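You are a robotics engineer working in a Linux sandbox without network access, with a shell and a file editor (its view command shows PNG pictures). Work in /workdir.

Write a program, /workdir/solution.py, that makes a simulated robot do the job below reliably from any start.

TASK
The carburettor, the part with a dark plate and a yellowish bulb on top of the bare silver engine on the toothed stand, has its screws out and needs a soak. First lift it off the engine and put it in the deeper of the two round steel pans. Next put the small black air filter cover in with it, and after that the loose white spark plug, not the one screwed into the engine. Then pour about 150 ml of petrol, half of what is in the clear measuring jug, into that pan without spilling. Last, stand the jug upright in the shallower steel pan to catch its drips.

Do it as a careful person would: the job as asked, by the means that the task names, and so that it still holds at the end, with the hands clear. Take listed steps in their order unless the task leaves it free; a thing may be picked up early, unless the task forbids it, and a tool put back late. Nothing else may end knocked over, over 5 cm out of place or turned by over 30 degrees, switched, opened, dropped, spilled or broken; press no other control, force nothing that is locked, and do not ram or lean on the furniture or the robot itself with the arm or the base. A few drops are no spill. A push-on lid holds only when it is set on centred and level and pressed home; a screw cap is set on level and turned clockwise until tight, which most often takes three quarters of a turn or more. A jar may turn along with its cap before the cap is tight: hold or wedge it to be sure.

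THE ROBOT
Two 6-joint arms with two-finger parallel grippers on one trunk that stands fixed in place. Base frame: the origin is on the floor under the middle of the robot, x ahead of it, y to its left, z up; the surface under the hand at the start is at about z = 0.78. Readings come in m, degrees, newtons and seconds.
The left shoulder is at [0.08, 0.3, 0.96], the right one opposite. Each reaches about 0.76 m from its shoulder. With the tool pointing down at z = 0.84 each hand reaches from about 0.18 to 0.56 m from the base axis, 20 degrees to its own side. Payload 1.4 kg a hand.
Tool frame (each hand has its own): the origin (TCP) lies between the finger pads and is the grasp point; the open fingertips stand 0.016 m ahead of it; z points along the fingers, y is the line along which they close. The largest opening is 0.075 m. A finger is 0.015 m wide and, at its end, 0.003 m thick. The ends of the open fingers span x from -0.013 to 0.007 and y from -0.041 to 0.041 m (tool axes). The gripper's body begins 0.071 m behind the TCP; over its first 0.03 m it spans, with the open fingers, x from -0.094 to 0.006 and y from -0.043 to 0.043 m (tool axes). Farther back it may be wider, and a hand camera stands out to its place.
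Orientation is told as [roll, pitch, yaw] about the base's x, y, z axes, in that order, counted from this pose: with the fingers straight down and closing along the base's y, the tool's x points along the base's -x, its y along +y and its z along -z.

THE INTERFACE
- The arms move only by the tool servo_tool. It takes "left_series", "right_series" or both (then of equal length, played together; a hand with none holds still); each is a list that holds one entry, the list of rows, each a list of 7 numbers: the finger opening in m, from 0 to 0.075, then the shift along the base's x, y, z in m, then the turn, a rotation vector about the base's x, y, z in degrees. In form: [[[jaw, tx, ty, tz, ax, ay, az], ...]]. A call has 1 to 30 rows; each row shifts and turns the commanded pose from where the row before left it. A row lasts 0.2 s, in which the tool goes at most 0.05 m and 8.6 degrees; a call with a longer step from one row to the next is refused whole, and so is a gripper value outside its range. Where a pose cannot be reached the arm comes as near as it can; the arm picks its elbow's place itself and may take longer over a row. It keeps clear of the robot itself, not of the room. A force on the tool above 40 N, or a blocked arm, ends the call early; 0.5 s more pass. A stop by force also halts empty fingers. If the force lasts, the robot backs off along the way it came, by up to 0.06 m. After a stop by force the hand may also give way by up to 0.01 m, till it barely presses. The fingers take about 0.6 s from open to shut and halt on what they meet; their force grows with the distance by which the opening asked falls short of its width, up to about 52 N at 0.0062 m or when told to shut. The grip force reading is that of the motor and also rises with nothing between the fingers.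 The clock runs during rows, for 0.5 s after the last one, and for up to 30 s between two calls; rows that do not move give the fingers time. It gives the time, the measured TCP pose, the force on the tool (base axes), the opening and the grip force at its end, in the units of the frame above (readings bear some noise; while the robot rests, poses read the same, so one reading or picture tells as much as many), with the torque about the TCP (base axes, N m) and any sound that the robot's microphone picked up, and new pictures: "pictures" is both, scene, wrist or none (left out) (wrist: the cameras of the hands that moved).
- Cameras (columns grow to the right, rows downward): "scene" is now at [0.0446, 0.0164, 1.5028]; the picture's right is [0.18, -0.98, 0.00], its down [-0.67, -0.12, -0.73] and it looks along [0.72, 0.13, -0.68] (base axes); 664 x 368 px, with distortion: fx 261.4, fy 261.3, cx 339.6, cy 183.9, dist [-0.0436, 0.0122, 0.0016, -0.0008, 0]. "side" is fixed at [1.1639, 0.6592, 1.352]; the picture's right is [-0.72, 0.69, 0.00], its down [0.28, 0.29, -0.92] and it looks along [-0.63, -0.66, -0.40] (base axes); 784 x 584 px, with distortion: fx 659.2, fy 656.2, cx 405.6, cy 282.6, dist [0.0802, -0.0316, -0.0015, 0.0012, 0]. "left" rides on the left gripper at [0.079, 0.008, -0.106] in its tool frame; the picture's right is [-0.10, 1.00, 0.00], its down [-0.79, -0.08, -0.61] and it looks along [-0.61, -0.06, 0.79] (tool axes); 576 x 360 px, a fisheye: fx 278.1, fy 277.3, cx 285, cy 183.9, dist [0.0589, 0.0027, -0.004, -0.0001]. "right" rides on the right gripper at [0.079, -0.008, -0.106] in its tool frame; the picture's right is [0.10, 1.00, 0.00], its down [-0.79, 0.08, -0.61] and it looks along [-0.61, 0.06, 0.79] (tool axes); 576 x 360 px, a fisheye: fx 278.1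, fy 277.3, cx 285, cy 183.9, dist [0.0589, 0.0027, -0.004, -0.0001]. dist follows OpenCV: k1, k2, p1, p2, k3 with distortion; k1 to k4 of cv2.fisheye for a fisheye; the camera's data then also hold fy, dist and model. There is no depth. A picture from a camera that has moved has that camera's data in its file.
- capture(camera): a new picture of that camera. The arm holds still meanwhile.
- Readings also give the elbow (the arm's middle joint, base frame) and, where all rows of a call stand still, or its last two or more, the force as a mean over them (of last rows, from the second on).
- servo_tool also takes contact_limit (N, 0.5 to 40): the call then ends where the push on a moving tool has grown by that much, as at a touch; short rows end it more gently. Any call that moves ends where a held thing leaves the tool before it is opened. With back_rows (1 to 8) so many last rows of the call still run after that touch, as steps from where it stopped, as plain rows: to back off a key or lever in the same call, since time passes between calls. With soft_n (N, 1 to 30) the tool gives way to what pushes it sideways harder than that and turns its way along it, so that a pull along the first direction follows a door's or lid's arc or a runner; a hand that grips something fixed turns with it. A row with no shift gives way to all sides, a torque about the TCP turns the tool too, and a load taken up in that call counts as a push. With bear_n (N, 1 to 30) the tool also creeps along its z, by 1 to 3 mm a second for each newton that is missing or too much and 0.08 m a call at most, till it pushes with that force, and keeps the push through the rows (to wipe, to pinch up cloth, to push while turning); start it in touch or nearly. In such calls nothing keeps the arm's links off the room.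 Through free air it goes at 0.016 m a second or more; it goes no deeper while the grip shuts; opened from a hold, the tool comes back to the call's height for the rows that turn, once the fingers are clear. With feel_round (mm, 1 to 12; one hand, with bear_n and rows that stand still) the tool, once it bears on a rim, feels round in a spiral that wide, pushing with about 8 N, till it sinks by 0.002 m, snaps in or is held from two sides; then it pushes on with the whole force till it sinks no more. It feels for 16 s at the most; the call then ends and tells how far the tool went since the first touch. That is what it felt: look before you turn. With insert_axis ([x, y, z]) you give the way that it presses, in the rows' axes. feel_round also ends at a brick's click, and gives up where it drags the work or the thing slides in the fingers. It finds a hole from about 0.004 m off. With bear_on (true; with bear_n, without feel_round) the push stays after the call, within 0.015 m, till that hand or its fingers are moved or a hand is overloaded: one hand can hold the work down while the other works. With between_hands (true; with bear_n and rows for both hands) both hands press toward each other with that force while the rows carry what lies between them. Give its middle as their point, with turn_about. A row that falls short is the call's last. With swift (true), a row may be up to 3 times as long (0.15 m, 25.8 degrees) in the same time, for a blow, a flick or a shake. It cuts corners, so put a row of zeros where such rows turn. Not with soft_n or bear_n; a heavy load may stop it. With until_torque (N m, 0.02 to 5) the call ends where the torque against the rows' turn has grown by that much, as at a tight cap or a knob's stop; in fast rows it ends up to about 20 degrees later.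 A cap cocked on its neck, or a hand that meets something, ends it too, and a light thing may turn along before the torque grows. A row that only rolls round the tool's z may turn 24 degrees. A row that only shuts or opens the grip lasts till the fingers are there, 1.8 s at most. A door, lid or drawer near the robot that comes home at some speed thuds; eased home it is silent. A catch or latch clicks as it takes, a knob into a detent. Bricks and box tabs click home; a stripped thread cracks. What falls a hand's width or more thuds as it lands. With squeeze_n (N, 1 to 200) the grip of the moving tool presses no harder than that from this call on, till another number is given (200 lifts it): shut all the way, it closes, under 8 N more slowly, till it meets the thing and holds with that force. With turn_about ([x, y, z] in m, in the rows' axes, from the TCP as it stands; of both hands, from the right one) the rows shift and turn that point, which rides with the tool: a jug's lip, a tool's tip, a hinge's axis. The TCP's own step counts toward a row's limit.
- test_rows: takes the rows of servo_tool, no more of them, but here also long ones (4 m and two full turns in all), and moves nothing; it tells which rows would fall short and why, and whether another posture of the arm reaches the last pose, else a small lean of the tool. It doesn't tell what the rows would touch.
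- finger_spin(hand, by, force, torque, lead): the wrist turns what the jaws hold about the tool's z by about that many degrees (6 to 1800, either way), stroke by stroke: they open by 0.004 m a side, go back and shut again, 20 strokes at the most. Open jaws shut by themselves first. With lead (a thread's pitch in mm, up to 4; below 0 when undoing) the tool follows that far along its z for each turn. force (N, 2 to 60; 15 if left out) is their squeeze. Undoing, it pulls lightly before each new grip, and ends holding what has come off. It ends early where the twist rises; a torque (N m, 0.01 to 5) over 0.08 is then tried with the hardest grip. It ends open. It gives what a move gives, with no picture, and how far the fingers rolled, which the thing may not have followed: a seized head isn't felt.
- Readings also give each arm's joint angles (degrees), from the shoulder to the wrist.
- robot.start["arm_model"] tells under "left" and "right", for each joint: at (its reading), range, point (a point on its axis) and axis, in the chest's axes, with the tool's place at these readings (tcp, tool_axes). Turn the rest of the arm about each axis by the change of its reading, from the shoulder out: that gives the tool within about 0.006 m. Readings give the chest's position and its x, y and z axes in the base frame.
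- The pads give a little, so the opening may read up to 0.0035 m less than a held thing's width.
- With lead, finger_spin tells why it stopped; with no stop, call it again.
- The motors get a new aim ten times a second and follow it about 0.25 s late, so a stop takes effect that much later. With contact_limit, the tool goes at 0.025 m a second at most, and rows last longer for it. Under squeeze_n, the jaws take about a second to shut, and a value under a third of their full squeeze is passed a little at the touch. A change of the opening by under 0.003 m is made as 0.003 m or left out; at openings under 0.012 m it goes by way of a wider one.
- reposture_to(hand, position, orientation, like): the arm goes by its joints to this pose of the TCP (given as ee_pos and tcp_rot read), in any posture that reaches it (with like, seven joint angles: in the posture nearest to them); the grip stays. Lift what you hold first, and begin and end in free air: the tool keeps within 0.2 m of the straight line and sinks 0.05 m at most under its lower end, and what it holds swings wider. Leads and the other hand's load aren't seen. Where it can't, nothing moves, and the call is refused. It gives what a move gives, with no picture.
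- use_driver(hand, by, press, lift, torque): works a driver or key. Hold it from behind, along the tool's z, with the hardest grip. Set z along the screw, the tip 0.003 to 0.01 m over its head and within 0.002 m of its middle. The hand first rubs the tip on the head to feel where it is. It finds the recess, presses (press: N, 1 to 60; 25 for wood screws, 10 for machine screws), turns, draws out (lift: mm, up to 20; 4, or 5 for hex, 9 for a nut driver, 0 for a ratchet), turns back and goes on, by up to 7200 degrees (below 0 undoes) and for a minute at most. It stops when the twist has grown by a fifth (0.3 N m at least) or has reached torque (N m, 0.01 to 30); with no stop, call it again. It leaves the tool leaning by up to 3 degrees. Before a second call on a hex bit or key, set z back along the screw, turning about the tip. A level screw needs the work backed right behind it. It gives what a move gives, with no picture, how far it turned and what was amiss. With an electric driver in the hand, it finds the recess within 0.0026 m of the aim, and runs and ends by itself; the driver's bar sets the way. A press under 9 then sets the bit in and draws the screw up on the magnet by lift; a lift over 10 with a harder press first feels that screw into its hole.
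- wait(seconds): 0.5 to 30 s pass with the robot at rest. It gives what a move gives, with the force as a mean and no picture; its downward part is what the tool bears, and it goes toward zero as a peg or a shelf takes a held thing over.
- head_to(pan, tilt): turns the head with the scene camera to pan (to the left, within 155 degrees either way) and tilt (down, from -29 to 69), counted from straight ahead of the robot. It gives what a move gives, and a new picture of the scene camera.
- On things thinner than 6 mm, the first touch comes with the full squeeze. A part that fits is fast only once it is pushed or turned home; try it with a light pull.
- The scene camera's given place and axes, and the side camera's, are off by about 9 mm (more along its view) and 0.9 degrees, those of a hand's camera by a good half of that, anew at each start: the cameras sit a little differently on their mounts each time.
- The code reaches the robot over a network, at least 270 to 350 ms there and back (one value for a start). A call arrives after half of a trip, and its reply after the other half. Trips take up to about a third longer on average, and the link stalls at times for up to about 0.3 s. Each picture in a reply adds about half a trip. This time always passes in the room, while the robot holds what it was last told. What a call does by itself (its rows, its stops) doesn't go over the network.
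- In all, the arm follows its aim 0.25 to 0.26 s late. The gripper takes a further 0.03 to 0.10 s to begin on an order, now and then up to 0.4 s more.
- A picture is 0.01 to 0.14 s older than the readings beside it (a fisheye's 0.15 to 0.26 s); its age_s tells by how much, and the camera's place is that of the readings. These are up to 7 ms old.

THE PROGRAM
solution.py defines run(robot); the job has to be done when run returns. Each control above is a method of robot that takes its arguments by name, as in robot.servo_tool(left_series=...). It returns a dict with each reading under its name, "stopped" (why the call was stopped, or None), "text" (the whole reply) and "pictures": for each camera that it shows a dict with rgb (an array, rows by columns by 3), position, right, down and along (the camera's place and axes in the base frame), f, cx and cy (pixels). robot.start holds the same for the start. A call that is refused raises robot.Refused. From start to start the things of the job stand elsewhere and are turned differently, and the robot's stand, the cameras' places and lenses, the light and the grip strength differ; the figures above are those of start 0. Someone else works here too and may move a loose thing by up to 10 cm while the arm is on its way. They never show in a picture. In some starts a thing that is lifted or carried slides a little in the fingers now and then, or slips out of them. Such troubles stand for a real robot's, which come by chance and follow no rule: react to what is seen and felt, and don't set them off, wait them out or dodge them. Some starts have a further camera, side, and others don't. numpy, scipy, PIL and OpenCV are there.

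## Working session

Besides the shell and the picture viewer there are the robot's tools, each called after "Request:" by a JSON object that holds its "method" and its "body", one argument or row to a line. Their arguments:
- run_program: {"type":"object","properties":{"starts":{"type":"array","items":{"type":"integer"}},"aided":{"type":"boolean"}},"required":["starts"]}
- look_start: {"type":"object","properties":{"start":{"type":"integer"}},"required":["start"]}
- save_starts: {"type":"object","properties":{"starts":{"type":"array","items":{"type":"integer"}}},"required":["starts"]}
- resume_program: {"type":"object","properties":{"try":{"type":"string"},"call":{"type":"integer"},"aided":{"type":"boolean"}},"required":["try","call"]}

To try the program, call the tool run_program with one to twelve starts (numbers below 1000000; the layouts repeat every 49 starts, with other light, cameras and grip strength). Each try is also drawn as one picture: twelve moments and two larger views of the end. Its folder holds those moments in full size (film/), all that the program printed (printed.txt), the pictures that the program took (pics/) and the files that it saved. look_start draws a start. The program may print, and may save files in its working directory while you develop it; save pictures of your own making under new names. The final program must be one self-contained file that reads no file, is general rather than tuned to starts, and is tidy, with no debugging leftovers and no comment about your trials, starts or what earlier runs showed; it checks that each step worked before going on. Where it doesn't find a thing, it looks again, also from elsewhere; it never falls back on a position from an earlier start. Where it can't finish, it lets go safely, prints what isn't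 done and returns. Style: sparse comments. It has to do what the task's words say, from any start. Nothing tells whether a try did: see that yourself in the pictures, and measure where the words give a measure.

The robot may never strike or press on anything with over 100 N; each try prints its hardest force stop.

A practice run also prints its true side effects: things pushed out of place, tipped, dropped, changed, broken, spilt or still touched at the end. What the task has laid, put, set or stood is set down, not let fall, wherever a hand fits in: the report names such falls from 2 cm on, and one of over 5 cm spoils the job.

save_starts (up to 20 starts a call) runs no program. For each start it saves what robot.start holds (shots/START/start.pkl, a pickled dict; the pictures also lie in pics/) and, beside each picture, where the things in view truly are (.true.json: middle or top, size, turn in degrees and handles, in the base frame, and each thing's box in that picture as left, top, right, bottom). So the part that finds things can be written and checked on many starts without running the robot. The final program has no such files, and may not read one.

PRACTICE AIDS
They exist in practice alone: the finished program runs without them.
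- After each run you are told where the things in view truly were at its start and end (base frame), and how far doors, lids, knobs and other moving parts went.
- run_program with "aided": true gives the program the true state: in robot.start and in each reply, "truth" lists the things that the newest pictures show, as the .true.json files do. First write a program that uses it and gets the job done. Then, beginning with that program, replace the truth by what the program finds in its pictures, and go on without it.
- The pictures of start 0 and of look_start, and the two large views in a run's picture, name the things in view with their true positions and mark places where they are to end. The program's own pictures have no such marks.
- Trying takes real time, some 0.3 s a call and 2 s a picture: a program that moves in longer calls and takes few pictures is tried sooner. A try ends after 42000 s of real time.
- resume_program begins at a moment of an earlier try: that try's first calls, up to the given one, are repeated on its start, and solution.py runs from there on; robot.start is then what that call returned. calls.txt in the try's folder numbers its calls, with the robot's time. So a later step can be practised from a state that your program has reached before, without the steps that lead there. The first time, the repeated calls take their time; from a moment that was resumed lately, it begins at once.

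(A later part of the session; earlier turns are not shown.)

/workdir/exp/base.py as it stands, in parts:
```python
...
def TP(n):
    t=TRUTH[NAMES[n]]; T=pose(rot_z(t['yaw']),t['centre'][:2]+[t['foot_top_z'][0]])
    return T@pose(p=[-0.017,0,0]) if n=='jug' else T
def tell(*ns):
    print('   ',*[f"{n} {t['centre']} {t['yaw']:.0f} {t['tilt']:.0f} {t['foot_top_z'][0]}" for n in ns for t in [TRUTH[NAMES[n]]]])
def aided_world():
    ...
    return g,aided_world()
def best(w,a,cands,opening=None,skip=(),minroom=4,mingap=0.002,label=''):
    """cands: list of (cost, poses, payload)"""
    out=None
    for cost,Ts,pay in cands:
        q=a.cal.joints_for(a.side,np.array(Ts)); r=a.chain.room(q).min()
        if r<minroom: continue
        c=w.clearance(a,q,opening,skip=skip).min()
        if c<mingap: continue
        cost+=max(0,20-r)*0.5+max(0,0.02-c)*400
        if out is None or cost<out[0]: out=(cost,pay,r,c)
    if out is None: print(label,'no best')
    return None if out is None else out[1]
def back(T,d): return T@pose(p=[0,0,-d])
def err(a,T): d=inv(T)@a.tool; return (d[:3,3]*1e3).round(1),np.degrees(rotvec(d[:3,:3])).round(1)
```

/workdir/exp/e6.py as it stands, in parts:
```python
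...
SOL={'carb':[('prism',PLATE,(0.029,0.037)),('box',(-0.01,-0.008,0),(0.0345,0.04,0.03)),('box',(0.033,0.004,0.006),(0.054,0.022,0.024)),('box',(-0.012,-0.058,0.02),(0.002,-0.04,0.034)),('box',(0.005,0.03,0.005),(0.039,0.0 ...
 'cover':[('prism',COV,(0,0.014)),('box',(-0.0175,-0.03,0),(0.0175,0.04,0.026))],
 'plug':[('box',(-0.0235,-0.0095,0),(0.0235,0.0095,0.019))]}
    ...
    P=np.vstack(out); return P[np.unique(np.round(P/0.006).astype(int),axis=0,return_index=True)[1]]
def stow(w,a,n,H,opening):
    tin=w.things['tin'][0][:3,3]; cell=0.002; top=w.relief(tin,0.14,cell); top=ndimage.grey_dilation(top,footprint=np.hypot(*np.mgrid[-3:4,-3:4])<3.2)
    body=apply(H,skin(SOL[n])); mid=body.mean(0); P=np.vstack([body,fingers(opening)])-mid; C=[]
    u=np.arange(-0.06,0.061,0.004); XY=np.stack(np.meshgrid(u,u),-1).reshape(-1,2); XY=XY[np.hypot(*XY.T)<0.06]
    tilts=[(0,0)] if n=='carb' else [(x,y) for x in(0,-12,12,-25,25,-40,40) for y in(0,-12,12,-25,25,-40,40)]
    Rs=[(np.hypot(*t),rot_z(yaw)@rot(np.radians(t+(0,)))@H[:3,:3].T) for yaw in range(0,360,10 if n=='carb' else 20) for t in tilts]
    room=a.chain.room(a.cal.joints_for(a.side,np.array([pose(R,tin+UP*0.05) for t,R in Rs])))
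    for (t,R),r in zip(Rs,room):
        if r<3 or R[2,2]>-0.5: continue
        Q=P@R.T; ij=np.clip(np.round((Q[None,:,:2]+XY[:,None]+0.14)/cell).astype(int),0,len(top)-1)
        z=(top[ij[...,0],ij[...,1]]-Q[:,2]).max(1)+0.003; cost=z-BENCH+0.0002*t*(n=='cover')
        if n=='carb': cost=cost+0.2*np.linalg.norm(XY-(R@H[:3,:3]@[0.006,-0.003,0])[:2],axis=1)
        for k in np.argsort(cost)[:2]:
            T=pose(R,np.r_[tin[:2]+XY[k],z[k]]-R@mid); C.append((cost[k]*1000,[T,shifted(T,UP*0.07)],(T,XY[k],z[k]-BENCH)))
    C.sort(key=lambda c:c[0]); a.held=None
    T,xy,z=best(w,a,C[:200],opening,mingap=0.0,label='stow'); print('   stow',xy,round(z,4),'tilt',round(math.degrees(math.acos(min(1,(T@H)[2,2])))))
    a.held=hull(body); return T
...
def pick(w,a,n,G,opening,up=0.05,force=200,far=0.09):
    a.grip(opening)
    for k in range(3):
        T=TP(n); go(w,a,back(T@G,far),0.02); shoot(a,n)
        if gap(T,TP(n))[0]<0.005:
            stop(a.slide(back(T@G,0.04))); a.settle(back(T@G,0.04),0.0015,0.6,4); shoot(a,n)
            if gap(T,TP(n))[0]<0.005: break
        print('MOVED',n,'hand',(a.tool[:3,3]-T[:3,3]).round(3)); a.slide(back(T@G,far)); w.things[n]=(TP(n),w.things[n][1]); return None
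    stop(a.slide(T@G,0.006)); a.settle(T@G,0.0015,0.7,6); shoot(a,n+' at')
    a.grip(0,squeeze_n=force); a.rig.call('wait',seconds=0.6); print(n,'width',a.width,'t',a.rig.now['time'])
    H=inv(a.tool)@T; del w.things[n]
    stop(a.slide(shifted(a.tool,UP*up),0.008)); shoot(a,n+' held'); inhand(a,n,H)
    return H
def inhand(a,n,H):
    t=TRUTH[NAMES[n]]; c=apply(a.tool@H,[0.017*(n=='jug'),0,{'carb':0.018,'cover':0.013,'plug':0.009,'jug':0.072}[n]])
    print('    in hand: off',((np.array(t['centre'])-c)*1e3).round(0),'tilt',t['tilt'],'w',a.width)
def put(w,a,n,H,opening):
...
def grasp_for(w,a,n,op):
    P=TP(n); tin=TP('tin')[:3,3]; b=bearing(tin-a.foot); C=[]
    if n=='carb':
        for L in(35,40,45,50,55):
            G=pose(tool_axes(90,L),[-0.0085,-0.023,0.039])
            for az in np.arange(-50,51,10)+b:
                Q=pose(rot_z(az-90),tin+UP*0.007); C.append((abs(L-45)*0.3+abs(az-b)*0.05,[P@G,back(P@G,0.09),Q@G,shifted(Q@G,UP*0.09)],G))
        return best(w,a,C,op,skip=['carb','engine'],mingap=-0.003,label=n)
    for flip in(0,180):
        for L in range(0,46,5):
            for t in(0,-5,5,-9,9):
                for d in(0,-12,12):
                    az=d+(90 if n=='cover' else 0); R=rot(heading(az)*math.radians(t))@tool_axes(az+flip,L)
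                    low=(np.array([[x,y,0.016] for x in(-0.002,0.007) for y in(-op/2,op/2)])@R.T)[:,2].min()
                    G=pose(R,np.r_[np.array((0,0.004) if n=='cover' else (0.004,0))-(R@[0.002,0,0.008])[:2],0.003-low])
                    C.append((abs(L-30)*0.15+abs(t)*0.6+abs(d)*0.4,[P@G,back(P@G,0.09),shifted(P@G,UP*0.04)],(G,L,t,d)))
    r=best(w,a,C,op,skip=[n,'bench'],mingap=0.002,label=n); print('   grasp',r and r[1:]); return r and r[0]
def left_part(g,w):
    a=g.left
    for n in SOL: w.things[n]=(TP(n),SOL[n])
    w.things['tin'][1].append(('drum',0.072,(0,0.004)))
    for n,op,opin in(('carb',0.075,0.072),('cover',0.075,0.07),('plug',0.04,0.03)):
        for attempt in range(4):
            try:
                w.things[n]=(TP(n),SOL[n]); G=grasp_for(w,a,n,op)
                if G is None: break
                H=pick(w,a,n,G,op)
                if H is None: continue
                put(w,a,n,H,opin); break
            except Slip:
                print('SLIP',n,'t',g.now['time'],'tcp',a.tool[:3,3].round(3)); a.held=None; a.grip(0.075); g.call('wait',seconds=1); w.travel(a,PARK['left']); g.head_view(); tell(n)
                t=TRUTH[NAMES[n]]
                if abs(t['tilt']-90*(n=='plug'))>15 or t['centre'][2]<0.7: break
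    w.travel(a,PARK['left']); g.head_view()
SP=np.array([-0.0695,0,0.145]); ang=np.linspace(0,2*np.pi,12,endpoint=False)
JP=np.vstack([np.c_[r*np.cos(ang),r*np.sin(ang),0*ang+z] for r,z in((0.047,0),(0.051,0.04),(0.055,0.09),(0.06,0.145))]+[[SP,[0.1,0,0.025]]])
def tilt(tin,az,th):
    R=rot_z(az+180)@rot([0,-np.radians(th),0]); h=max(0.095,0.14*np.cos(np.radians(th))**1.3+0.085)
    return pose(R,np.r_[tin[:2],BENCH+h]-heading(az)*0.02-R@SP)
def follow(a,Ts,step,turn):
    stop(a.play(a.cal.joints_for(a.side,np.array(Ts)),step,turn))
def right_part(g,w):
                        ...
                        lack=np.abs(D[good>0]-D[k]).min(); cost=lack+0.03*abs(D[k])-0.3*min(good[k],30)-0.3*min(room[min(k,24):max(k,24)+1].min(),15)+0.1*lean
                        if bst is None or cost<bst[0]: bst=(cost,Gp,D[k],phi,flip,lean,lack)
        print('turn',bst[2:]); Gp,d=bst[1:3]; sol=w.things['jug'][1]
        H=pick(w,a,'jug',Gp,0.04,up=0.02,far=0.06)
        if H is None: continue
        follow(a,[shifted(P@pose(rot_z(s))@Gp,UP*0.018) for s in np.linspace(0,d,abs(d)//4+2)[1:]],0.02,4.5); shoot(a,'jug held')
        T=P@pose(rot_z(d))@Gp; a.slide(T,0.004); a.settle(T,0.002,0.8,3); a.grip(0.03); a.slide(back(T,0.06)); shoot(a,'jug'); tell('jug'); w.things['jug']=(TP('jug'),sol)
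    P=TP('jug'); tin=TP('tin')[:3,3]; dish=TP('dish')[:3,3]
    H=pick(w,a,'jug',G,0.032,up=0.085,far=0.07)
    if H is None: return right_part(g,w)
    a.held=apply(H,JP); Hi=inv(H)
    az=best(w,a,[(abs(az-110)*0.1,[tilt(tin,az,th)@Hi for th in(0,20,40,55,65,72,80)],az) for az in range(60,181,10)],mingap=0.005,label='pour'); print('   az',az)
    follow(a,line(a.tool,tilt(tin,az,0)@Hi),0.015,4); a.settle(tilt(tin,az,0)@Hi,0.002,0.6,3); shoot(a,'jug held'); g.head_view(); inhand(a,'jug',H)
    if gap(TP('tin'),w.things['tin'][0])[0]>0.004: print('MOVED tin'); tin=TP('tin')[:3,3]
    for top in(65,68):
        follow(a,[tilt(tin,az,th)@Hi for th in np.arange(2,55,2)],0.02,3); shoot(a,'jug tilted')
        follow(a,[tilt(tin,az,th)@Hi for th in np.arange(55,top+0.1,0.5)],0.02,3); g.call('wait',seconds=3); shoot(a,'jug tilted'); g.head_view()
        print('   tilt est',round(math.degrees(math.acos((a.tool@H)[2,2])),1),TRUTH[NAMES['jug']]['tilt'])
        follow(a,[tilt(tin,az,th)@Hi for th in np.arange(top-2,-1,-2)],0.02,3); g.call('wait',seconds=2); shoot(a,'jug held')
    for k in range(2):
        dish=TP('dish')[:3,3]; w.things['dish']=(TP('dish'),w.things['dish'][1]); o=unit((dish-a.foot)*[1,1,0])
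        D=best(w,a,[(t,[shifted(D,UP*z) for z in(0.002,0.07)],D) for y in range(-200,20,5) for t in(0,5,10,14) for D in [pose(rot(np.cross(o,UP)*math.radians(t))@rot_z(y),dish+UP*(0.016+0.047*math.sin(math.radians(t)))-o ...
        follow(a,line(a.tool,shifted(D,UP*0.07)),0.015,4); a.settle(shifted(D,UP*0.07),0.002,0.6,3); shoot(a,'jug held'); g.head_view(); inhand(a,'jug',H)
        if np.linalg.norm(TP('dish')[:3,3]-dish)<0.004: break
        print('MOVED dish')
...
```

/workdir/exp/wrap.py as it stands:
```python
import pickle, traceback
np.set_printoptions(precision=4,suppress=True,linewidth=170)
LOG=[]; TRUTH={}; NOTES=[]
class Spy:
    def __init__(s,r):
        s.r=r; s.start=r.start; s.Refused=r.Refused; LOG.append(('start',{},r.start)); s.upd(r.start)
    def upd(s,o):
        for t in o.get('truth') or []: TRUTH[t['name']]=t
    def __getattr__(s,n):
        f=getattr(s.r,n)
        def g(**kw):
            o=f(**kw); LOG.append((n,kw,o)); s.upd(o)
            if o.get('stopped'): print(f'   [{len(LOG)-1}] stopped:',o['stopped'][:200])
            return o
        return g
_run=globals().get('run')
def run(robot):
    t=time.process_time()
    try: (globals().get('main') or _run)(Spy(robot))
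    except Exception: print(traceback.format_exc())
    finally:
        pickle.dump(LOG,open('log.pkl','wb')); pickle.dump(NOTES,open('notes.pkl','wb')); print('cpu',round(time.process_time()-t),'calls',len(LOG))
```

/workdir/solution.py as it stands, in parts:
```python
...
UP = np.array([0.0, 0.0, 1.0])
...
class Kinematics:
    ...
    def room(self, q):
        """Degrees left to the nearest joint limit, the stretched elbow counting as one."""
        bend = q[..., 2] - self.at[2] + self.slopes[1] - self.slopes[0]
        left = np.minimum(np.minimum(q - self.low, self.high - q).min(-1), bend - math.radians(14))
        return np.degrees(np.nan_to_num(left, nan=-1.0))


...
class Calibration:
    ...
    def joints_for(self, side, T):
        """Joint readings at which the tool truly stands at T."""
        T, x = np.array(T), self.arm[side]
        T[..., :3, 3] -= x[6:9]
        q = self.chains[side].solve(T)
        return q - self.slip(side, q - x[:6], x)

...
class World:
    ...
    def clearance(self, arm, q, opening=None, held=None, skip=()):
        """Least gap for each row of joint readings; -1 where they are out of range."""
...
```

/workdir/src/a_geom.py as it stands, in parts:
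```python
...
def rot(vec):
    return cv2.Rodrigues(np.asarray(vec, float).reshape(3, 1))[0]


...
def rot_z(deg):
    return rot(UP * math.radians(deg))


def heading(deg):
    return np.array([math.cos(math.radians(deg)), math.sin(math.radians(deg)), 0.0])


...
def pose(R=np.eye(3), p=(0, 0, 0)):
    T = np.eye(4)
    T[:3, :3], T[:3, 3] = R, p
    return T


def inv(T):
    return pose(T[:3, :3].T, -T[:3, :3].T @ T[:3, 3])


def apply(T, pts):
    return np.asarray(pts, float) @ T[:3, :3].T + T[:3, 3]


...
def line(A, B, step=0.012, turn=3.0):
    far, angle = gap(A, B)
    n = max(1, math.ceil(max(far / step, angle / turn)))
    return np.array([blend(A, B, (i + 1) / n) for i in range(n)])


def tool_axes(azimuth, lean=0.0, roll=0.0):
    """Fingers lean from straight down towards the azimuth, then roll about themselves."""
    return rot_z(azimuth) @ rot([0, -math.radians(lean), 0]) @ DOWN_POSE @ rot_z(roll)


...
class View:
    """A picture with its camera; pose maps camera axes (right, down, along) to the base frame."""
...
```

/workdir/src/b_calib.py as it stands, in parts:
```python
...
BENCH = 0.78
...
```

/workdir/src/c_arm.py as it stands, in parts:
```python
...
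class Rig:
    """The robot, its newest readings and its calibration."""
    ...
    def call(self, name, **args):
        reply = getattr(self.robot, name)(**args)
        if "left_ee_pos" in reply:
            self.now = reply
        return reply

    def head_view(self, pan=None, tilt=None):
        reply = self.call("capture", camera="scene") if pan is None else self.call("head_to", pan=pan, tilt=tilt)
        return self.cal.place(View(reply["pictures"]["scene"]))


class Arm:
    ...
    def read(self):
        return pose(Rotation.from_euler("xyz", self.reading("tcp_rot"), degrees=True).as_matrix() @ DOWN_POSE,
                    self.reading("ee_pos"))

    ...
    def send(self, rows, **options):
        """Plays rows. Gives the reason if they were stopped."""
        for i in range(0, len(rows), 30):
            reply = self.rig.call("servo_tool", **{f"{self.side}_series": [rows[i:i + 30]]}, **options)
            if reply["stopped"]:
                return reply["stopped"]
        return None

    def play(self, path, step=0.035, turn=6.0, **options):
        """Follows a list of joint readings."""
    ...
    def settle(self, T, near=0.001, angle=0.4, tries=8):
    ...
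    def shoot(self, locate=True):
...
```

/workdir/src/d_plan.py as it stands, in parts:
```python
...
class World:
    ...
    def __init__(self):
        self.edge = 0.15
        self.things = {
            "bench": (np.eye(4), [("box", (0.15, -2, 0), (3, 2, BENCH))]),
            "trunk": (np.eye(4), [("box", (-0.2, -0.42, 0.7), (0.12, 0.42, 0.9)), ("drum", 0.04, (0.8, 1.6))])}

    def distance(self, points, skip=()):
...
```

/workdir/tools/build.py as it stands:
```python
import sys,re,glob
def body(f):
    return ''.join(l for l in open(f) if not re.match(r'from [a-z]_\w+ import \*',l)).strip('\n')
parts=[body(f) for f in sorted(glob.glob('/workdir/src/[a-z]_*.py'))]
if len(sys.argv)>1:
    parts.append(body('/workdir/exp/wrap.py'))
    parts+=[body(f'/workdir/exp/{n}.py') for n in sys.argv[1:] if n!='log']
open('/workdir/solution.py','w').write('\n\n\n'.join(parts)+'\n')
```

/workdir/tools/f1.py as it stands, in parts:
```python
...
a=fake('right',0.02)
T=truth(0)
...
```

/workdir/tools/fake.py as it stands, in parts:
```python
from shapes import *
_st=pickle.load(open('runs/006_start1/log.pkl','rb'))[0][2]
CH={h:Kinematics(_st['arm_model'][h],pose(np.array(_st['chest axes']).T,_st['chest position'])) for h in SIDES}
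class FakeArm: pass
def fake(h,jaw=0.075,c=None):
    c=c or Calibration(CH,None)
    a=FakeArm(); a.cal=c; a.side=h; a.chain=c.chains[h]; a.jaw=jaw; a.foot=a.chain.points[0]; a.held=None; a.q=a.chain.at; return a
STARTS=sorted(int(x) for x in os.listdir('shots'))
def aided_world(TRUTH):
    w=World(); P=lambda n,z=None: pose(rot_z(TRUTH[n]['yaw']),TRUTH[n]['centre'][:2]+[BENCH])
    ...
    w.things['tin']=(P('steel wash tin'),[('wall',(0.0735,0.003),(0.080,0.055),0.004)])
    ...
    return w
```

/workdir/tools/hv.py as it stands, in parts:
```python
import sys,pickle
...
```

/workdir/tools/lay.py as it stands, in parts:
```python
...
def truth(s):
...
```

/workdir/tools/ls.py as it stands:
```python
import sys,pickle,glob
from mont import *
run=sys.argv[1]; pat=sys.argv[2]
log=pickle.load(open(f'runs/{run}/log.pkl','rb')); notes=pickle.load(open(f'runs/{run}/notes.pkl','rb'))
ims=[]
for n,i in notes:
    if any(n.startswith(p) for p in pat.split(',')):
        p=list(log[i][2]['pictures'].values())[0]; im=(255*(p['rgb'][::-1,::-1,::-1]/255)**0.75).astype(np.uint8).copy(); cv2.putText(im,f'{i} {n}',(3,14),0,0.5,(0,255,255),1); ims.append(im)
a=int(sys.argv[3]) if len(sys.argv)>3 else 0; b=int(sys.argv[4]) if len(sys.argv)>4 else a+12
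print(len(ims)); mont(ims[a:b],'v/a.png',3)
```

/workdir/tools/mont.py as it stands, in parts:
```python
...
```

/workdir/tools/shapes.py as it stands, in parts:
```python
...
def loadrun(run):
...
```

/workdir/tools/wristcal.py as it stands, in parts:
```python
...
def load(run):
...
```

View /workdir/v/a.png

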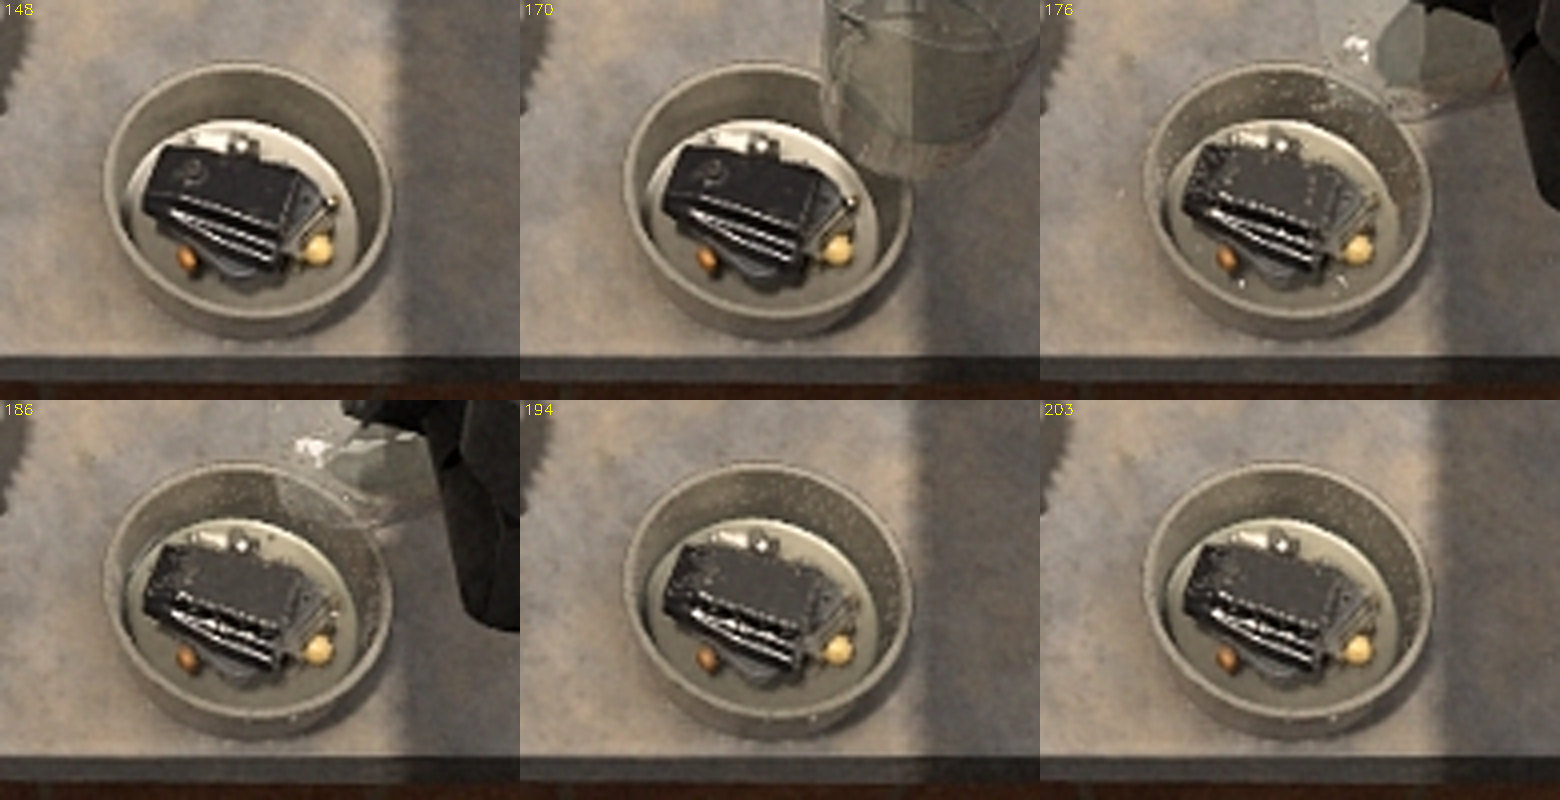

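```bash
cd /workdir && cat > tools/prep.py <<'EOF'
from shapes import *
run=sys.argv[1]; call=int(sys.argv[2])
c,S=loadrun(run); log=pickle.load(open(f'runs/{run}/log.pkl','rb')); T={}
for n,k,o in log[:call+1]:
    for t in o.get('truth') or []: T[t['name']]=t
ov=[o for n,k,o in log if n=='head_to'][0]['pictures']['scene']
pickle.dump(dict(head=c.head,arm=c.arm,truth=T,ov=ov),open('prep.pkl','wb'))
EOF
python3 tools/prep.py 010_start2 168; sed -n 166,170p runs/010_start2/calls.txt | cut -c1-120
cat > exp/e7.py <<'EOF'
def resume(robot):
    p=pickle.load(open('/workdir/prep.pkl','rb')); TRUTH.update(p['truth']); g=Rig(robot); g.cal.head=p['head']; g.cal.arm=p['arm']; g.cal.overview=View(p['ov']); return g,aided_world()
a48=np.linspace(0,2*np.pi,48,endpoint=False)
JD=np.vstack([np.c_[r*np.cos(a48),r*np.sin(a48),0*a48+z] for z in np.linspace(0,0.145,30) for r in[0.047+0.013*z/0.145]]+[[SP]])
def tilt2(w,tin,az,th,rin,margin):
    R=rot_z(az+180)@rot([0,-np.radians(th),0]); T=pose(R,np.r_[tin[:2],BENCH+0.25]-heading(az)*rin-R@SP)
    for _ in range(30): T[2,3]-=w.distance(apply(T,JD),['jug','engine','stand','trunk']).min()-margin
    return T
def main(robot):
    g,w=resume(robot); a=g.right; a.jaw=0; tin=TP('tin')[:3,3]; del w.things['carb'],w.things['cover'],w.things['plug']
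    Hi=pose(rot([0,np.radians(2.5),0]),[0.0955,0,0.09])@pose(tool_axes(90,65)); az=110; RIN=0.055
    P=lambda th: tilt2(w,tin,az,th,RIN,0.012)
    print([ (th,round(apply(P(th),SP)[2]-BENCH,3)) for th in(0,20,40,55,60,65,70)])
    follow(a,line(a.tool,P(0)@Hi),0.015,4); shoot(a,'jug held')
    follow(a,[P(th)@Hi for th in np.arange(2,55,2)],0.02,3); a.settle(P(54)@Hi,0.002,0.6,4); g.head_view(); shoot(a,'jug tilted'); tell('jug')
    for lo,hi in((54,60),(60,66),(66,72)):
        follow(a,[P(th)@Hi for th in np.arange(lo+0.25,hi+0.1,0.25)],0.02,3); g.head_view(); shoot(a,'jug tilted'); tell('jug','tin'); print(err(a,P(hi)@Hi))
    g.call('wait',seconds=3)
    follow(a,[P(th)@Hi for th in np.arange(70,-1,-2)],0.02,3); g.call('wait',seconds=2); shoot(a,'jug held'); g.head_view()
EOF
python3 tools/build.py base e6 e7
```

```text
166 382.1 s servo_tool
167 383.1 s servo_tool
168 384.2 s servo_tool
169 384.6 s capture
170 385.1 s capture
```

Request:
{"method": "resume_program", "body": {
  "try": "010_start2",
  "call": 168,
  "aided": true
}}

```text
start 2: the program ran to its end; ended at 436 s after 23 calls; force stops 0; side effects: jug is still touched; new spark plug was let fall 2 cm into its place; picture: runs/011_start2/film.png
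truly, at the start (base frame, m): carburettor middle [0.512, 0.174, 1.049], turned -125.0 degrees; steel wash tin middle [0.382, -0.09, 0.809], turned -92.0 degrees; air filter cover middle [0.499, 0.374, 0.793], turned -127.0 degrees; new spark plug middle [0.35, 0.284, 0.789], turned -90.0 degrees; measuring jug middle [0.404, -0.453, 0.852], turned -67.0 degrees; screw dish middle [0.73, -0.204, 0.801], turned 52.0 degrees; starter cup middle [0.491, 0.187, 0.982], turned to 0.0 degrees (shut 0.0, open 360.0); sprocket engine stand middle [0.507, 0.165, 0.85], turned -90.0 degrees; bare engine middle [0.506, 0.18, 0.985], turned -125.0 degrees; choke lever middle [0.483, 0.198, 1.059], turned to 0.0 degrees (shut 0.0, open 40.0); intake block middle [0.517, 0.159, 1.021], turned -125.0 degrees; primer bulb middle [0.499, 0.133, 1.046], slid to -0.0 (shut 0.0, open 0.006); stop switch wire middle [0.589, 0.237, 0.992]; throttle lever middle [0.531, 0.138, 1.046], turned to -0.0 degrees (shut 0.0, open 60.0); spark plug middle [0.571, 0.113, 0.97], turned -125.0 degrees; oily cotton rag middle [0.612, -0.638, 0.794]
truly, at the end (base frame, m): carburettor middle [0.374, -0.096, 0.802], turned -134.0 degrees; steel wash tin middle [0.381, -0.09, 0.809], turned -91.0 degrees; air filter cover middle [0.373, -0.075, 0.834], turned 160.0 degrees; new spark plug middle [0.431, -0.082, 0.793], turned 167.0 degrees; measuring jug middle [0.433, -0.214, 0.929], turned -70.0 degrees; screw dish middle [0.73, -0.204, 0.801], turned 52.0 degrees; throttle lever middle [0.387, -0.135, 0.799], turned to -0.0 degrees (shut 0.0, open 60.0); primer bulb middle [0.354, -0.134, 0.799], slid to -0.0 (shut 0.0, open 0.006); oily cotton rag middle [0.612, -0.638, 0.794]; spark plug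 middle [0.571, 0.113, 0.97], turned -125.0 degrees; starter cup middle [0.491, 0.187, 0.982], turned to 0.0 degrees (shut 0.0, open 360.0)
truly, parts that move: starter cup turns from 0 (shut) to 360 (open) degrees: 0 at the start, 0 to 0 on the way, 0 at the end; choke lever turns from 0 (shut) to 40 (open) degrees: 0 at the start, 0 to 0 on the way, 0 at the end; primer bulb slides from 0 (shut) to 6 (open) mm: -0 at the start, -0 to -0 on the way, -0 at the end; throttle lever turns from 0 (shut) to 60 (open) degrees: -0 at the start, -0 to -0 on the way, -0 at the end; toolbox hasp turns from 186 (shut) to 0 (open) degrees: -0 at the start, -0 to -0 on the way, -0 at the end
[(0, np.float64(0.214)), (20, np.float64(0.141)), (40, np.float64(0.109)), (55, np.float64(0.077)), (60, np.float64(0.072)), (65, np.float64(0.069)), (70, np.float64(0.067))]
    jug [0.44, -0.235, 0.885] -62 54 0.768
    jug [0.442, -0.232, 0.892] -63 60 0.778 tin [0.381, -0.09, 0.809] -91 0 0.78
(array([-0.1, -2.5,  2.5]), array([ 0.2, -0.9,  0.7]))
    jug [0.439, -0.226, 0.9] -60 66 0.788 tin [0.381, -0.09, 0.809] -91 0 0.78
(array([-1.5, -2.4,  0.8]), array([ 0.1, -0.9, -0. ]))
    jug [0.44, -0.221, 0.913] -63 73 0.807 tin [0.381, -0.09, 0.809] -91 0 0.78
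(array([-3.7, -8.3,  0.8]), array([ 1.8, -1. ,  0.2]))
cpu 4 calls 24
```

```bash
cd /workdir && python3 tools/hv.py 011_start2 0 && cp v/a.png v/b.png && python3 tools/ls.py 011_start2 jug 0 6
```

```text
6
```

View /workdir/v/b.png

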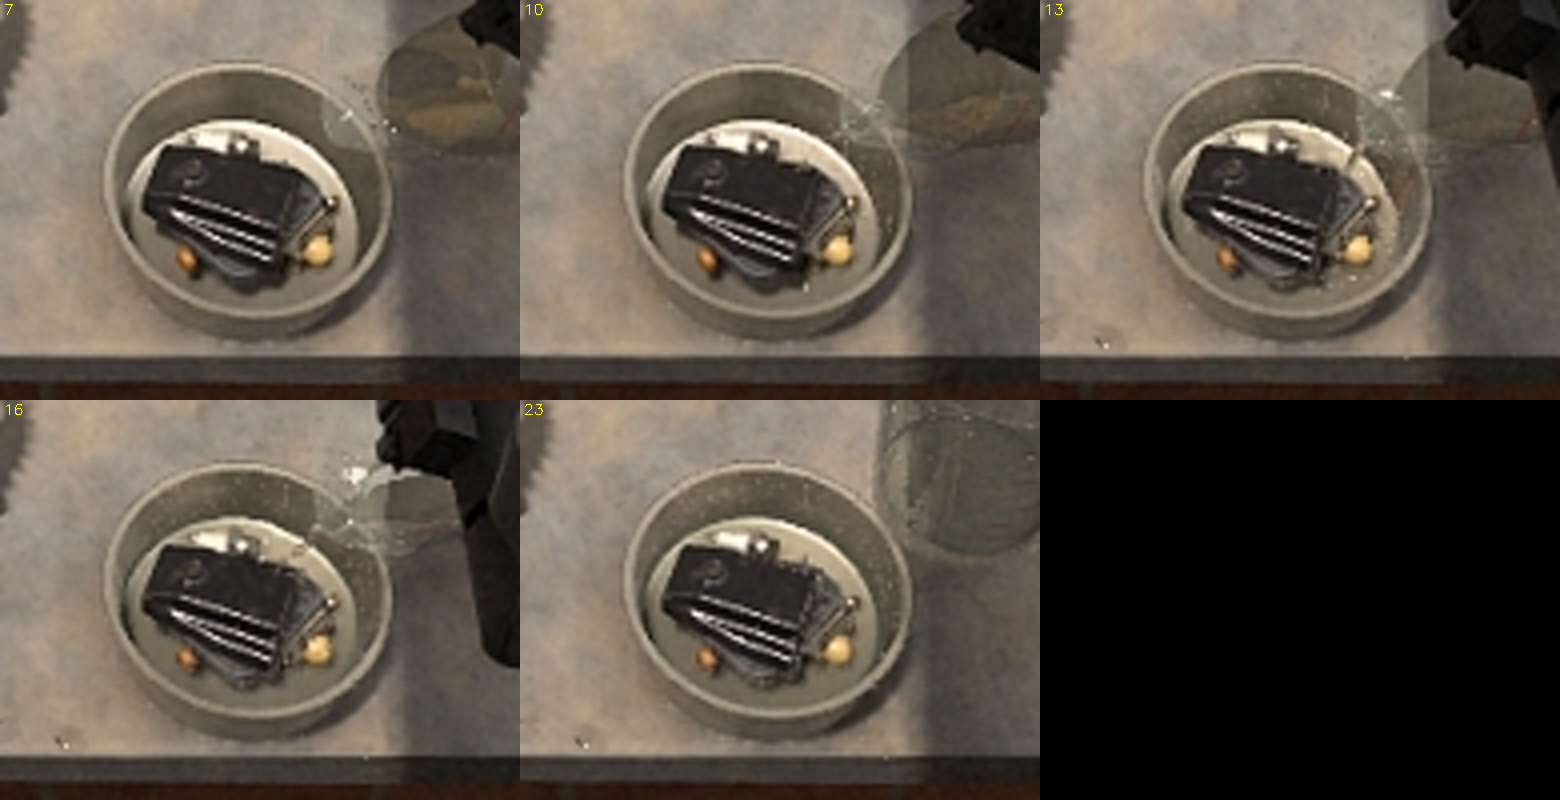

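View /workdir/v/a.png

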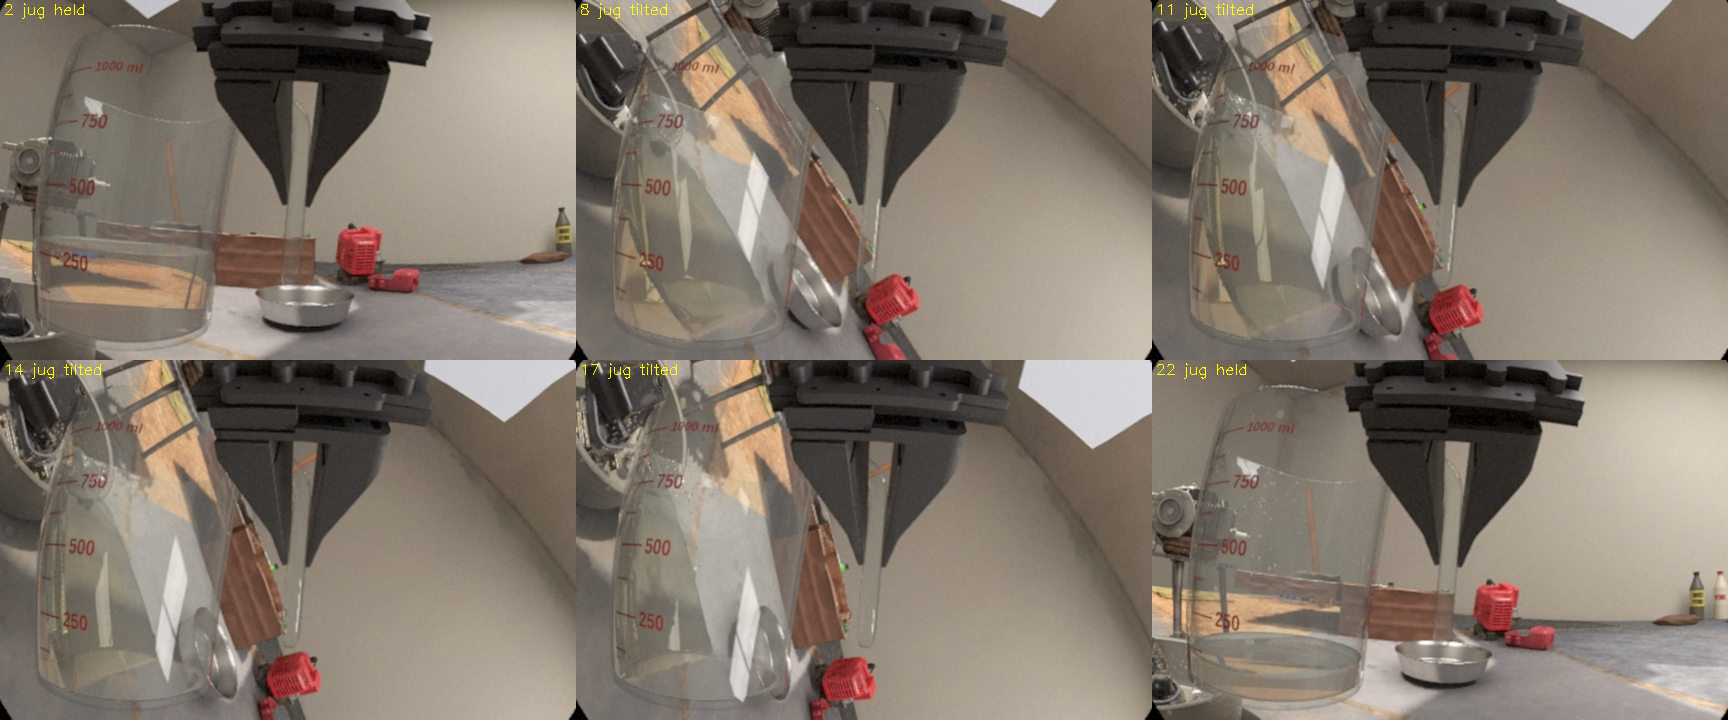

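```bash
cd /workdir && sed -i 's/RIN=0.055/RIN=0.038/; s/for lo,hi in((54,60),(60,66),(66,72))/for lo,hi in((54,66),(66,78),(78,88))/; s/np.arange(70,-1,-2)/np.arange(86,-1,-2)/; s/; del w.things\[.carb.\],w.things\[.cover.\],w.things\[.plug.\]/; w.things["cover"]=(TP("cover"),SOL["cover"]); w.things["carb"]=(TP("carb"),SOL["carb"])/' exp/e7.py && python3 tools/build.py base e6 e7
```

```text
(no output)
```

Request:
{"method": "resume_program", "body": {
  "try": "010_start2",
  "call": 168,
  "aided": true
}}

```text
start 2: the program ran to its end; ended at 459 s after 25 calls; force stops 0; side effects: jug is still touched; new spark plug was let fall 2 cm into its place; picture: runs/012_start2/film.png
truly, at the start (base frame, m): carburettor middle [0.512, 0.174, 1.049], turned -125.0 degrees; steel wash tin middle [0.382, -0.09, 0.809], turned -92.0 degrees; air filter cover middle [0.499, 0.374, 0.793], turned -127.0 degrees; new spark plug middle [0.35, 0.284, 0.789], turned -90.0 degrees; measuring jug middle [0.404, -0.453, 0.852], turned -67.0 degrees; screw dish middle [0.73, -0.204, 0.801], turned 52.0 degrees; starter cup middle [0.491, 0.187, 0.982], turned to 0.0 degrees (shut 0.0, open 360.0); sprocket engine stand middle [0.507, 0.165, 0.85], turned -90.0 degrees; bare engine middle [0.506, 0.18, 0.985], turned -125.0 degrees; choke lever middle [0.483, 0.198, 1.059], turned to 0.0 degrees (shut 0.0, open 40.0); intake block middle [0.517, 0.159, 1.021], turned -125.0 degrees; primer bulb middle [0.499, 0.133, 1.046], slid to -0.0 (shut 0.0, open 0.006); stop switch wire middle [0.589, 0.237, 0.992]; throttle lever middle [0.531, 0.138, 1.046], turned to -0.0 degrees (shut 0.0, open 60.0); spark plug middle [0.571, 0.113, 0.97], turned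 -125.0 degrees; oily cotton rag middle [0.612, -0.638, 0.794]
truly, at the end (base frame, m): carburettor middle [0.374, -0.096, 0.802], turned -134.0 degrees; steel wash tin middle [0.381, -0.09, 0.809], turned -91.0 degrees; air filter cover middle [0.373, -0.075, 0.834], turned 160.0 degrees; measuring jug middle [0.428, -0.197, 0.928], turned -68.0 degrees; screw dish middle [0.73, -0.204, 0.801], turned 52.0 degrees; throttle lever middle [0.387, -0.135, 0.799], turned to -0.0 degrees (shut 0.0, open 60.0); spark plug middle [0.571, 0.113, 0.97], turned -125.0 degrees; oily cotton rag middle [0.612, -0.638, 0.794]; starter cup middle [0.491, 0.187, 0.982], turned to 0.0 degrees (shut 0.0, open 360.0); sprocket engine stand middle [0.507, 0.165, 0.85], turned -90.0 degrees; intake block middle [0.517, 0.159, 1.021], turned -125.0 degrees
truly, parts that move: starter cup turns from 0 (shut) to 360 (open) degrees: 0 at the start, 0 to 0 on the way, 0 at the end; choke lever turns from 0 (shut) to 40 (open) degrees: 0 at the start, 0 to 0 on the way, 0 at the end; primer bulb slides from 0 (shut) to 6 (open) mm: -0 at the start, -0 to -0 on the way, -0 at the end; throttle lever turns from 0 (shut) to 60 (open) degrees: -0 at the start, -0 to -0 on the way, -0 at the end
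[(0, np.float64(0.214)), (20, np.float64(0.158)), (40, np.float64(0.109)), (55, np.float64(0.085)), (60, np.float64(0.08)), (65, np.float64(0.076)), (70, np.float64(0.071))]
    jug [0.434, -0.219, 0.893] -62 55 0.777
    jug [0.436, -0.21, 0.908] -63 66 0.797 tin [0.381, -0.09, 0.809] -91 0 0.78
(array([-2.4, -4.5,  2.6]), array([ 0.8, -1.5,  0.8]))
    jug [0.432, -0.199, 0.922] -59 78 0.821 tin [0.381, -0.09, 0.809] -91 0 0.78
(array([-1.9, -8.9,  1.2]), array([ 1.5, -1.1,  0.4]))
    jug [0.425, -0.187, 0.93] -18 88 0.839 tin [0.381, -0.09, 0.809] -91 0 0.78
(array([ 0.6, -3.7,  0.6]), array([ 0.8, -0.6,  0.6]))
cpu 12 calls 26
```

```bash
cd /workdir
python3 - <<'EOF'
s=open('src/c_arm.py').read()
s=s.replace('''                return reply["stopped"]
''','''                return reply["stopped"]
            if any("out of reach" in key for key in reply):
                return "out of reach"
''')
open('src/c_arm.py','w').write(s)
s=open('src/d_plan.py').read()
s=s.replace('("box", (-0.2, -0.42, 0.7), (0.12, 0.42, 0.9))','("box", (-0.2, -0.42, 0.7), (0.152, 0.42, 0.91))')
open('src/d_plan.py','w').write(s)
e=open('exp/e6.py').read()
e=e.replace("top=ndimage.grey_dilation(top,footprint=np.hypot(*np.mgrid[-3:4,-3:4])<3.2)","top=ndimage.grey_dilation(top,footprint=np.hypot(*np.mgrid[-3:4,-3:4])<(1.6 if n=='plug' else 3.2))")
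e=e.replace("        if n=='carb': cost=cost+0.2*np.linalg.norm(XY-(R@H[:3,:3]@[0.006,-0.003,0])[:2],axis=1)\n","""        M=R@H[:3,:3]; at=XY+(R@(H[:3,3]-mid))[:2]
        if n=='carb': cost=cost+0.5*np.linalg.norm(at-(M@CARB_AT)[:2],axis=1)
        if n=='cover': cost=cost+0.5*np.linalg.norm(at+tin[:2]-apply(w.things['carb'][0],COVER_AT)[:2],axis=1)+0.01*abs(M[:,0]@w.things['carb'][0][:3,1])
""").replace("def stow(","CARB_AT=[-0.008,0,0]; COVER_AT=[-0.005,0.004,0]\ndef stow(").replace("u=np.arange(-0.06,0.061,0.004)","u=np.arange(-0.06,0.061,0.003)")
e=e.replace("(T,XY[k],z[k]-BENCH)))","(T,(M.T@np.r_[at[k],0])[:2] if n=='carb' else apply(inv(w.things['carb'][0]),np.r_[at[k]+tin[:2],0])[:2],z[k]-BENCH)))")
e=e.replace("('plug',0.04,0.03)","('plug',0.04,0.027)")
open('exp/e6.py','w').write(e)
EOF
cat > tools/p5.py <<'EOF'
from fake import *
np.set_printoptions(precision=3,suppress=True)
TRUTH={}
exec(open('exp/base.py').read()); exec(open('exp/e6.py').read())
import io,contextlib
for ca,co in (([0,0,0],[-0.005,0.004,0]),([-0.012,0,0],[-0.007,0.004,0]),([-0.012,0.008,0],[-0.007,0.008,0]),([0.009,-0.004,0],[0.006,0.0,0]),([0.004,-0.012,0],[0.006,-0.004,0])):
  CARB_AT,COVER_AT=ca,co; print(ca,co)
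  for s in [1,2,5,28]:
    TRUTH.update(truth(s)); w=aided_world(); a=fake('left',0.04)
    for n in SOL: w.things[n]=(TP(n),SOL[n])
    w.things['tin'][1].append(('drum',0.072,(0,0.004))); f=io.StringIO()
    with contextlib.redirect_stdout(f):
      for n,op,opin in(('carb',0.075,0.072),('cover',0.075,0.07),('plug',0.04,0.027)):
        a.held=None; G=grasp_for(w,a,n,op); H=inv(G); del w.things[n]; T=stow(w,a,n,H,opin); w.things[n]=(T@H@pose(p=[0,0,-0.003]),SOL[n])
    print('  ',s,' | '.join(l.strip()[5:] for l in f.getvalue().split('\n') if 'stow' in l))
EOF
time python3 tools/p5.py
```

```text
[0, 0, 0] [-0.005, 0.004, 0]
   1 [0.003 0.002] 0.0282 tilt 0 | [-0.005  0.004] 0.0546 tilt 0 | [0.046 0.022] 0.0448 tilt 12
   2 [0.003 0.002] 0.0282 tilt 0 | [-0.005  0.003] 0.0546 tilt 0 | [ 0.048 -0.02 ] 0.0393 tilt 17
   5 [0.003 0.002] 0.0282 tilt 0 | [-0.004  0.002] 0.0621 tilt 12 | [0.043 0.014] 0.0503 tilt 40
   28 [0.003 0.002] 0.0282 tilt 0 | [-0.006  0.005] 0.0718 tilt 25 | [ 0.048 -0.005] 0.0436 tilt 35
[-0.012, 0, 0] [-0.007, 0.004, 0]
   1 [0.    0.005] 0.0282 tilt 0 | [-0.006  0.005] 0.0546 tilt 0 | [0.047 0.014] 0.0433 tilt 0
   2 [0.    0.005] 0.0282 tilt 0 | [-0.007  0.003] 0.0546 tilt 0 | [ 0.048 -0.011] 0.0326 tilt 17
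   5 [0.    0.005] 0.0282 tilt 0 | [-0.006  0.003] 0.0621 tilt 12 | [0.044 0.026] 0.0485 tilt 28
   28 [0.    0.006] 0.0282 tilt 0 | [-0.008  0.005] 0.0718 tilt 25 | [ 0.047 -0.018] 0.0405 tilt 35
[-0.012, 0.008, 0] [-0.007, 0.008, 0]
   1 [-0.001  0.008] 0.0282 tilt 0 | [-0.007  0.008] 0.0547 tilt 0 | [ 0.052 -0.006] 0.0334 tilt 17
   2 [-0.001  0.008] 0.0282 tilt 0 | [-0.006  0.008] 0.0547 tilt 0 | [ 0.047 -0.029] 0.0314 tilt 0
   5 [-0.001  0.008] 0.0282 tilt 0 | [-0.006  0.007] 0.0621 tilt 12 | [ 0.054 -0.012] 0.0385 tilt 28
   28 [-0.001  0.008] 0.0282 tilt 0 | [-0.007  0.009] 0.0718 tilt 25 | [ 0.049 -0.021] 0.0401 tilt 35
[0.009, -0.004, 0] [0.006, 0.0, 0]
   1 [ 0.009 -0.003] 0.0282 tilt 0 | [ 0.008 -0.001] 0.0546 tilt 0 | [-0.049  0.032] 0.032 tilt 17
   2 [ 0.009 -0.003] 0.0282 tilt 0 | [0.005 0.001] 0.0546 tilt 0 | [-0.056  0.017] 0.0314 tilt 0
   5 [ 0.009 -0.003] 0.0282 tilt 0 | [ 0.006 -0.   ] 0.0621 tilt 12 | [-0.052  0.04 ] 0.0319 tilt 35
   28 [ 0.009 -0.003] 0.0282 tilt 0 | [ 0.006 -0.001] 0.0718 tilt 25 | [-0.062  0.004] 0.0434 tilt 35
[0.004, -0.012, 0] [0.006, -0.004, 0]
   1 [ 0.008 -0.005] 0.0282 tilt 0 | [ 0.005 -0.004] 0.0546 tilt 0 | [-0.05   0.032] 0.0257 tilt 0
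   2 [ 0.008 -0.005] 0.0282 tilt 0 | [ 0.005 -0.003] 0.0546 tilt 0 | [-0.059  0.015] 0.0337 tilt 12
   5 [ 0.008 -0.005] 0.0282 tilt 0 | [ 0.006 -0.004] 0.0621 tilt 12 | [-0.048  0.043] 0.0326 tilt 35
   28 [ 0.008 -0.005] 0.0282 tilt 0 | [ 0.006 -0.01 ] 0.0647 tilt 17 | [-0.059  0.002] 0.0434 tilt 35
real	3m21.939s
user	3m22.626s
sys	0m3.372s
```

```bash
cd /workdir && python3 - <<'EOF'
s=open('exp/base.py').read()
a=s.index('def best('); b=s.index('def back(')
s=s[:a]+'''def best(w,a,cands,opening=None,skip=(),minroom=4,mingap=0.002,label=''):
    out=None
    if not cands: return None
    Q=a.cal.joints_for(a.side,np.array([c[1] for c in cands])); R=a.chain.room(Q).min(1); cost=np.array([c[0] for c in cands])+np.maximum(0,20-R)*0.5
    for k in np.argsort(cost):
        if R[k]<minroom: continue
        if out is not None and cost[k]>out[0]: break
        c=w.clearance(a,Q[k],opening,skip=skip).min()
        if c<mingap: continue
        t=cost[k]+max(0,0.02-c)*400
        if out is None or t<out[0]: out=(t,cands[k][2])
    if out is None: print(label,'no best')
    return None if out is None else out[1]
'''+s[b:]
open('exp/base.py','w').write(s)
e=open('exp/e6.py').read()
e=e.replace("CARB_AT=[-0.008,0,0]; COVER_AT=[-0.005,0.004,0]","CARB_AT=[0.006,-0.008,0]; COVER_AT=[0.006,-0.002,0]")
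e=e.replace("    for flip in(0,180):\n        for L in range(0,46,5):","    need=next((L for L in range(30,60,5) if a.chain.room(a.cal.joints_for('left',pose(tool_axes(b,L),tin+UP*0.06)))>20),55)\n    for flip in(0,180):\n        for L in range(0,56,5):").replace("abs(L-30)*0.15","abs(L-need)*0.25")
a=e.index("def tilt("); b=e.index("def follow(")
e=e[:a]+'''a48=np.linspace(0,2*np.pi,36,endpoint=False)
JD=np.vstack([np.c_[r*np.cos(a48),r*np.sin(a48),0*a48+z] for z in np.linspace(0,0.145,20) for r in[0.047+0.013*z/0.145]]+[[SP]])
def tilt(w,tin,az,th):
    R=rot_z(az+180)@rot([0,-np.radians(th),0]); T=pose(R,np.r_[tin[:2],BENCH+0.25]-heading(az)*0.046-R@SP)
    for _ in range(12): T[2,3]-=w.distance(apply(T,JD),['jug','engine','stand','trunk','dish','plug','carb']).min()-0.012-0.01*max(0,1-th/40)
    return T
'''+e[b:]
e=e.replace("tilt(tin,az,","tilt(w,tin,az,").replace("G,0.032,up=0.085","G,0.04,up=0.085").replace("a.held=apply(H,JP); Hi=inv(H)","Hi=pose(rot([0,np.radians(2.5),0]),G[:3,3])@pose(G[:3,:3]); H=inv(Hi); a.held=apply(H,JP)")
e=e.replace("for top in(65,68)","for top in(67,70)").replace("np.arange(55,top+0.1,0.5)","np.arange(54.3,top+0.1,0.3)").replace("],mingap=0.005,label='pour')","],mingap=0.002,label='pour')")
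e=e.replace("print('MOVED tin'); tin=TP('tin')[:3,3]","print('MOVED tin'); tin=TP('tin')[:3,3]; w.things['tin']=(TP('tin'),w.things['tin'][1])")
e=e.replace("    print('    in hand: off',((np.array(t['centre'])-c)*1e3).round(0),'tilt',t['tilt'],'w',a.width)","    d=(np.array(t['centre'])-c)*1e3\n    if np.linalg.norm(d)>9: print('    off',d.round(0),'tilt',t['tilt'],'w',a.width)")
e=e.replace("print(n,'width',a.width,'t',a.rig.now['time'])","print(n,a.width,a.rig.now['time'])")
open('exp/e6.py','w').write(e)
EOF
python3 tools/build.py base e6 && python3 -c "import ast;ast.parse(open('solution.py').read())"
```

```text
(no output)
```

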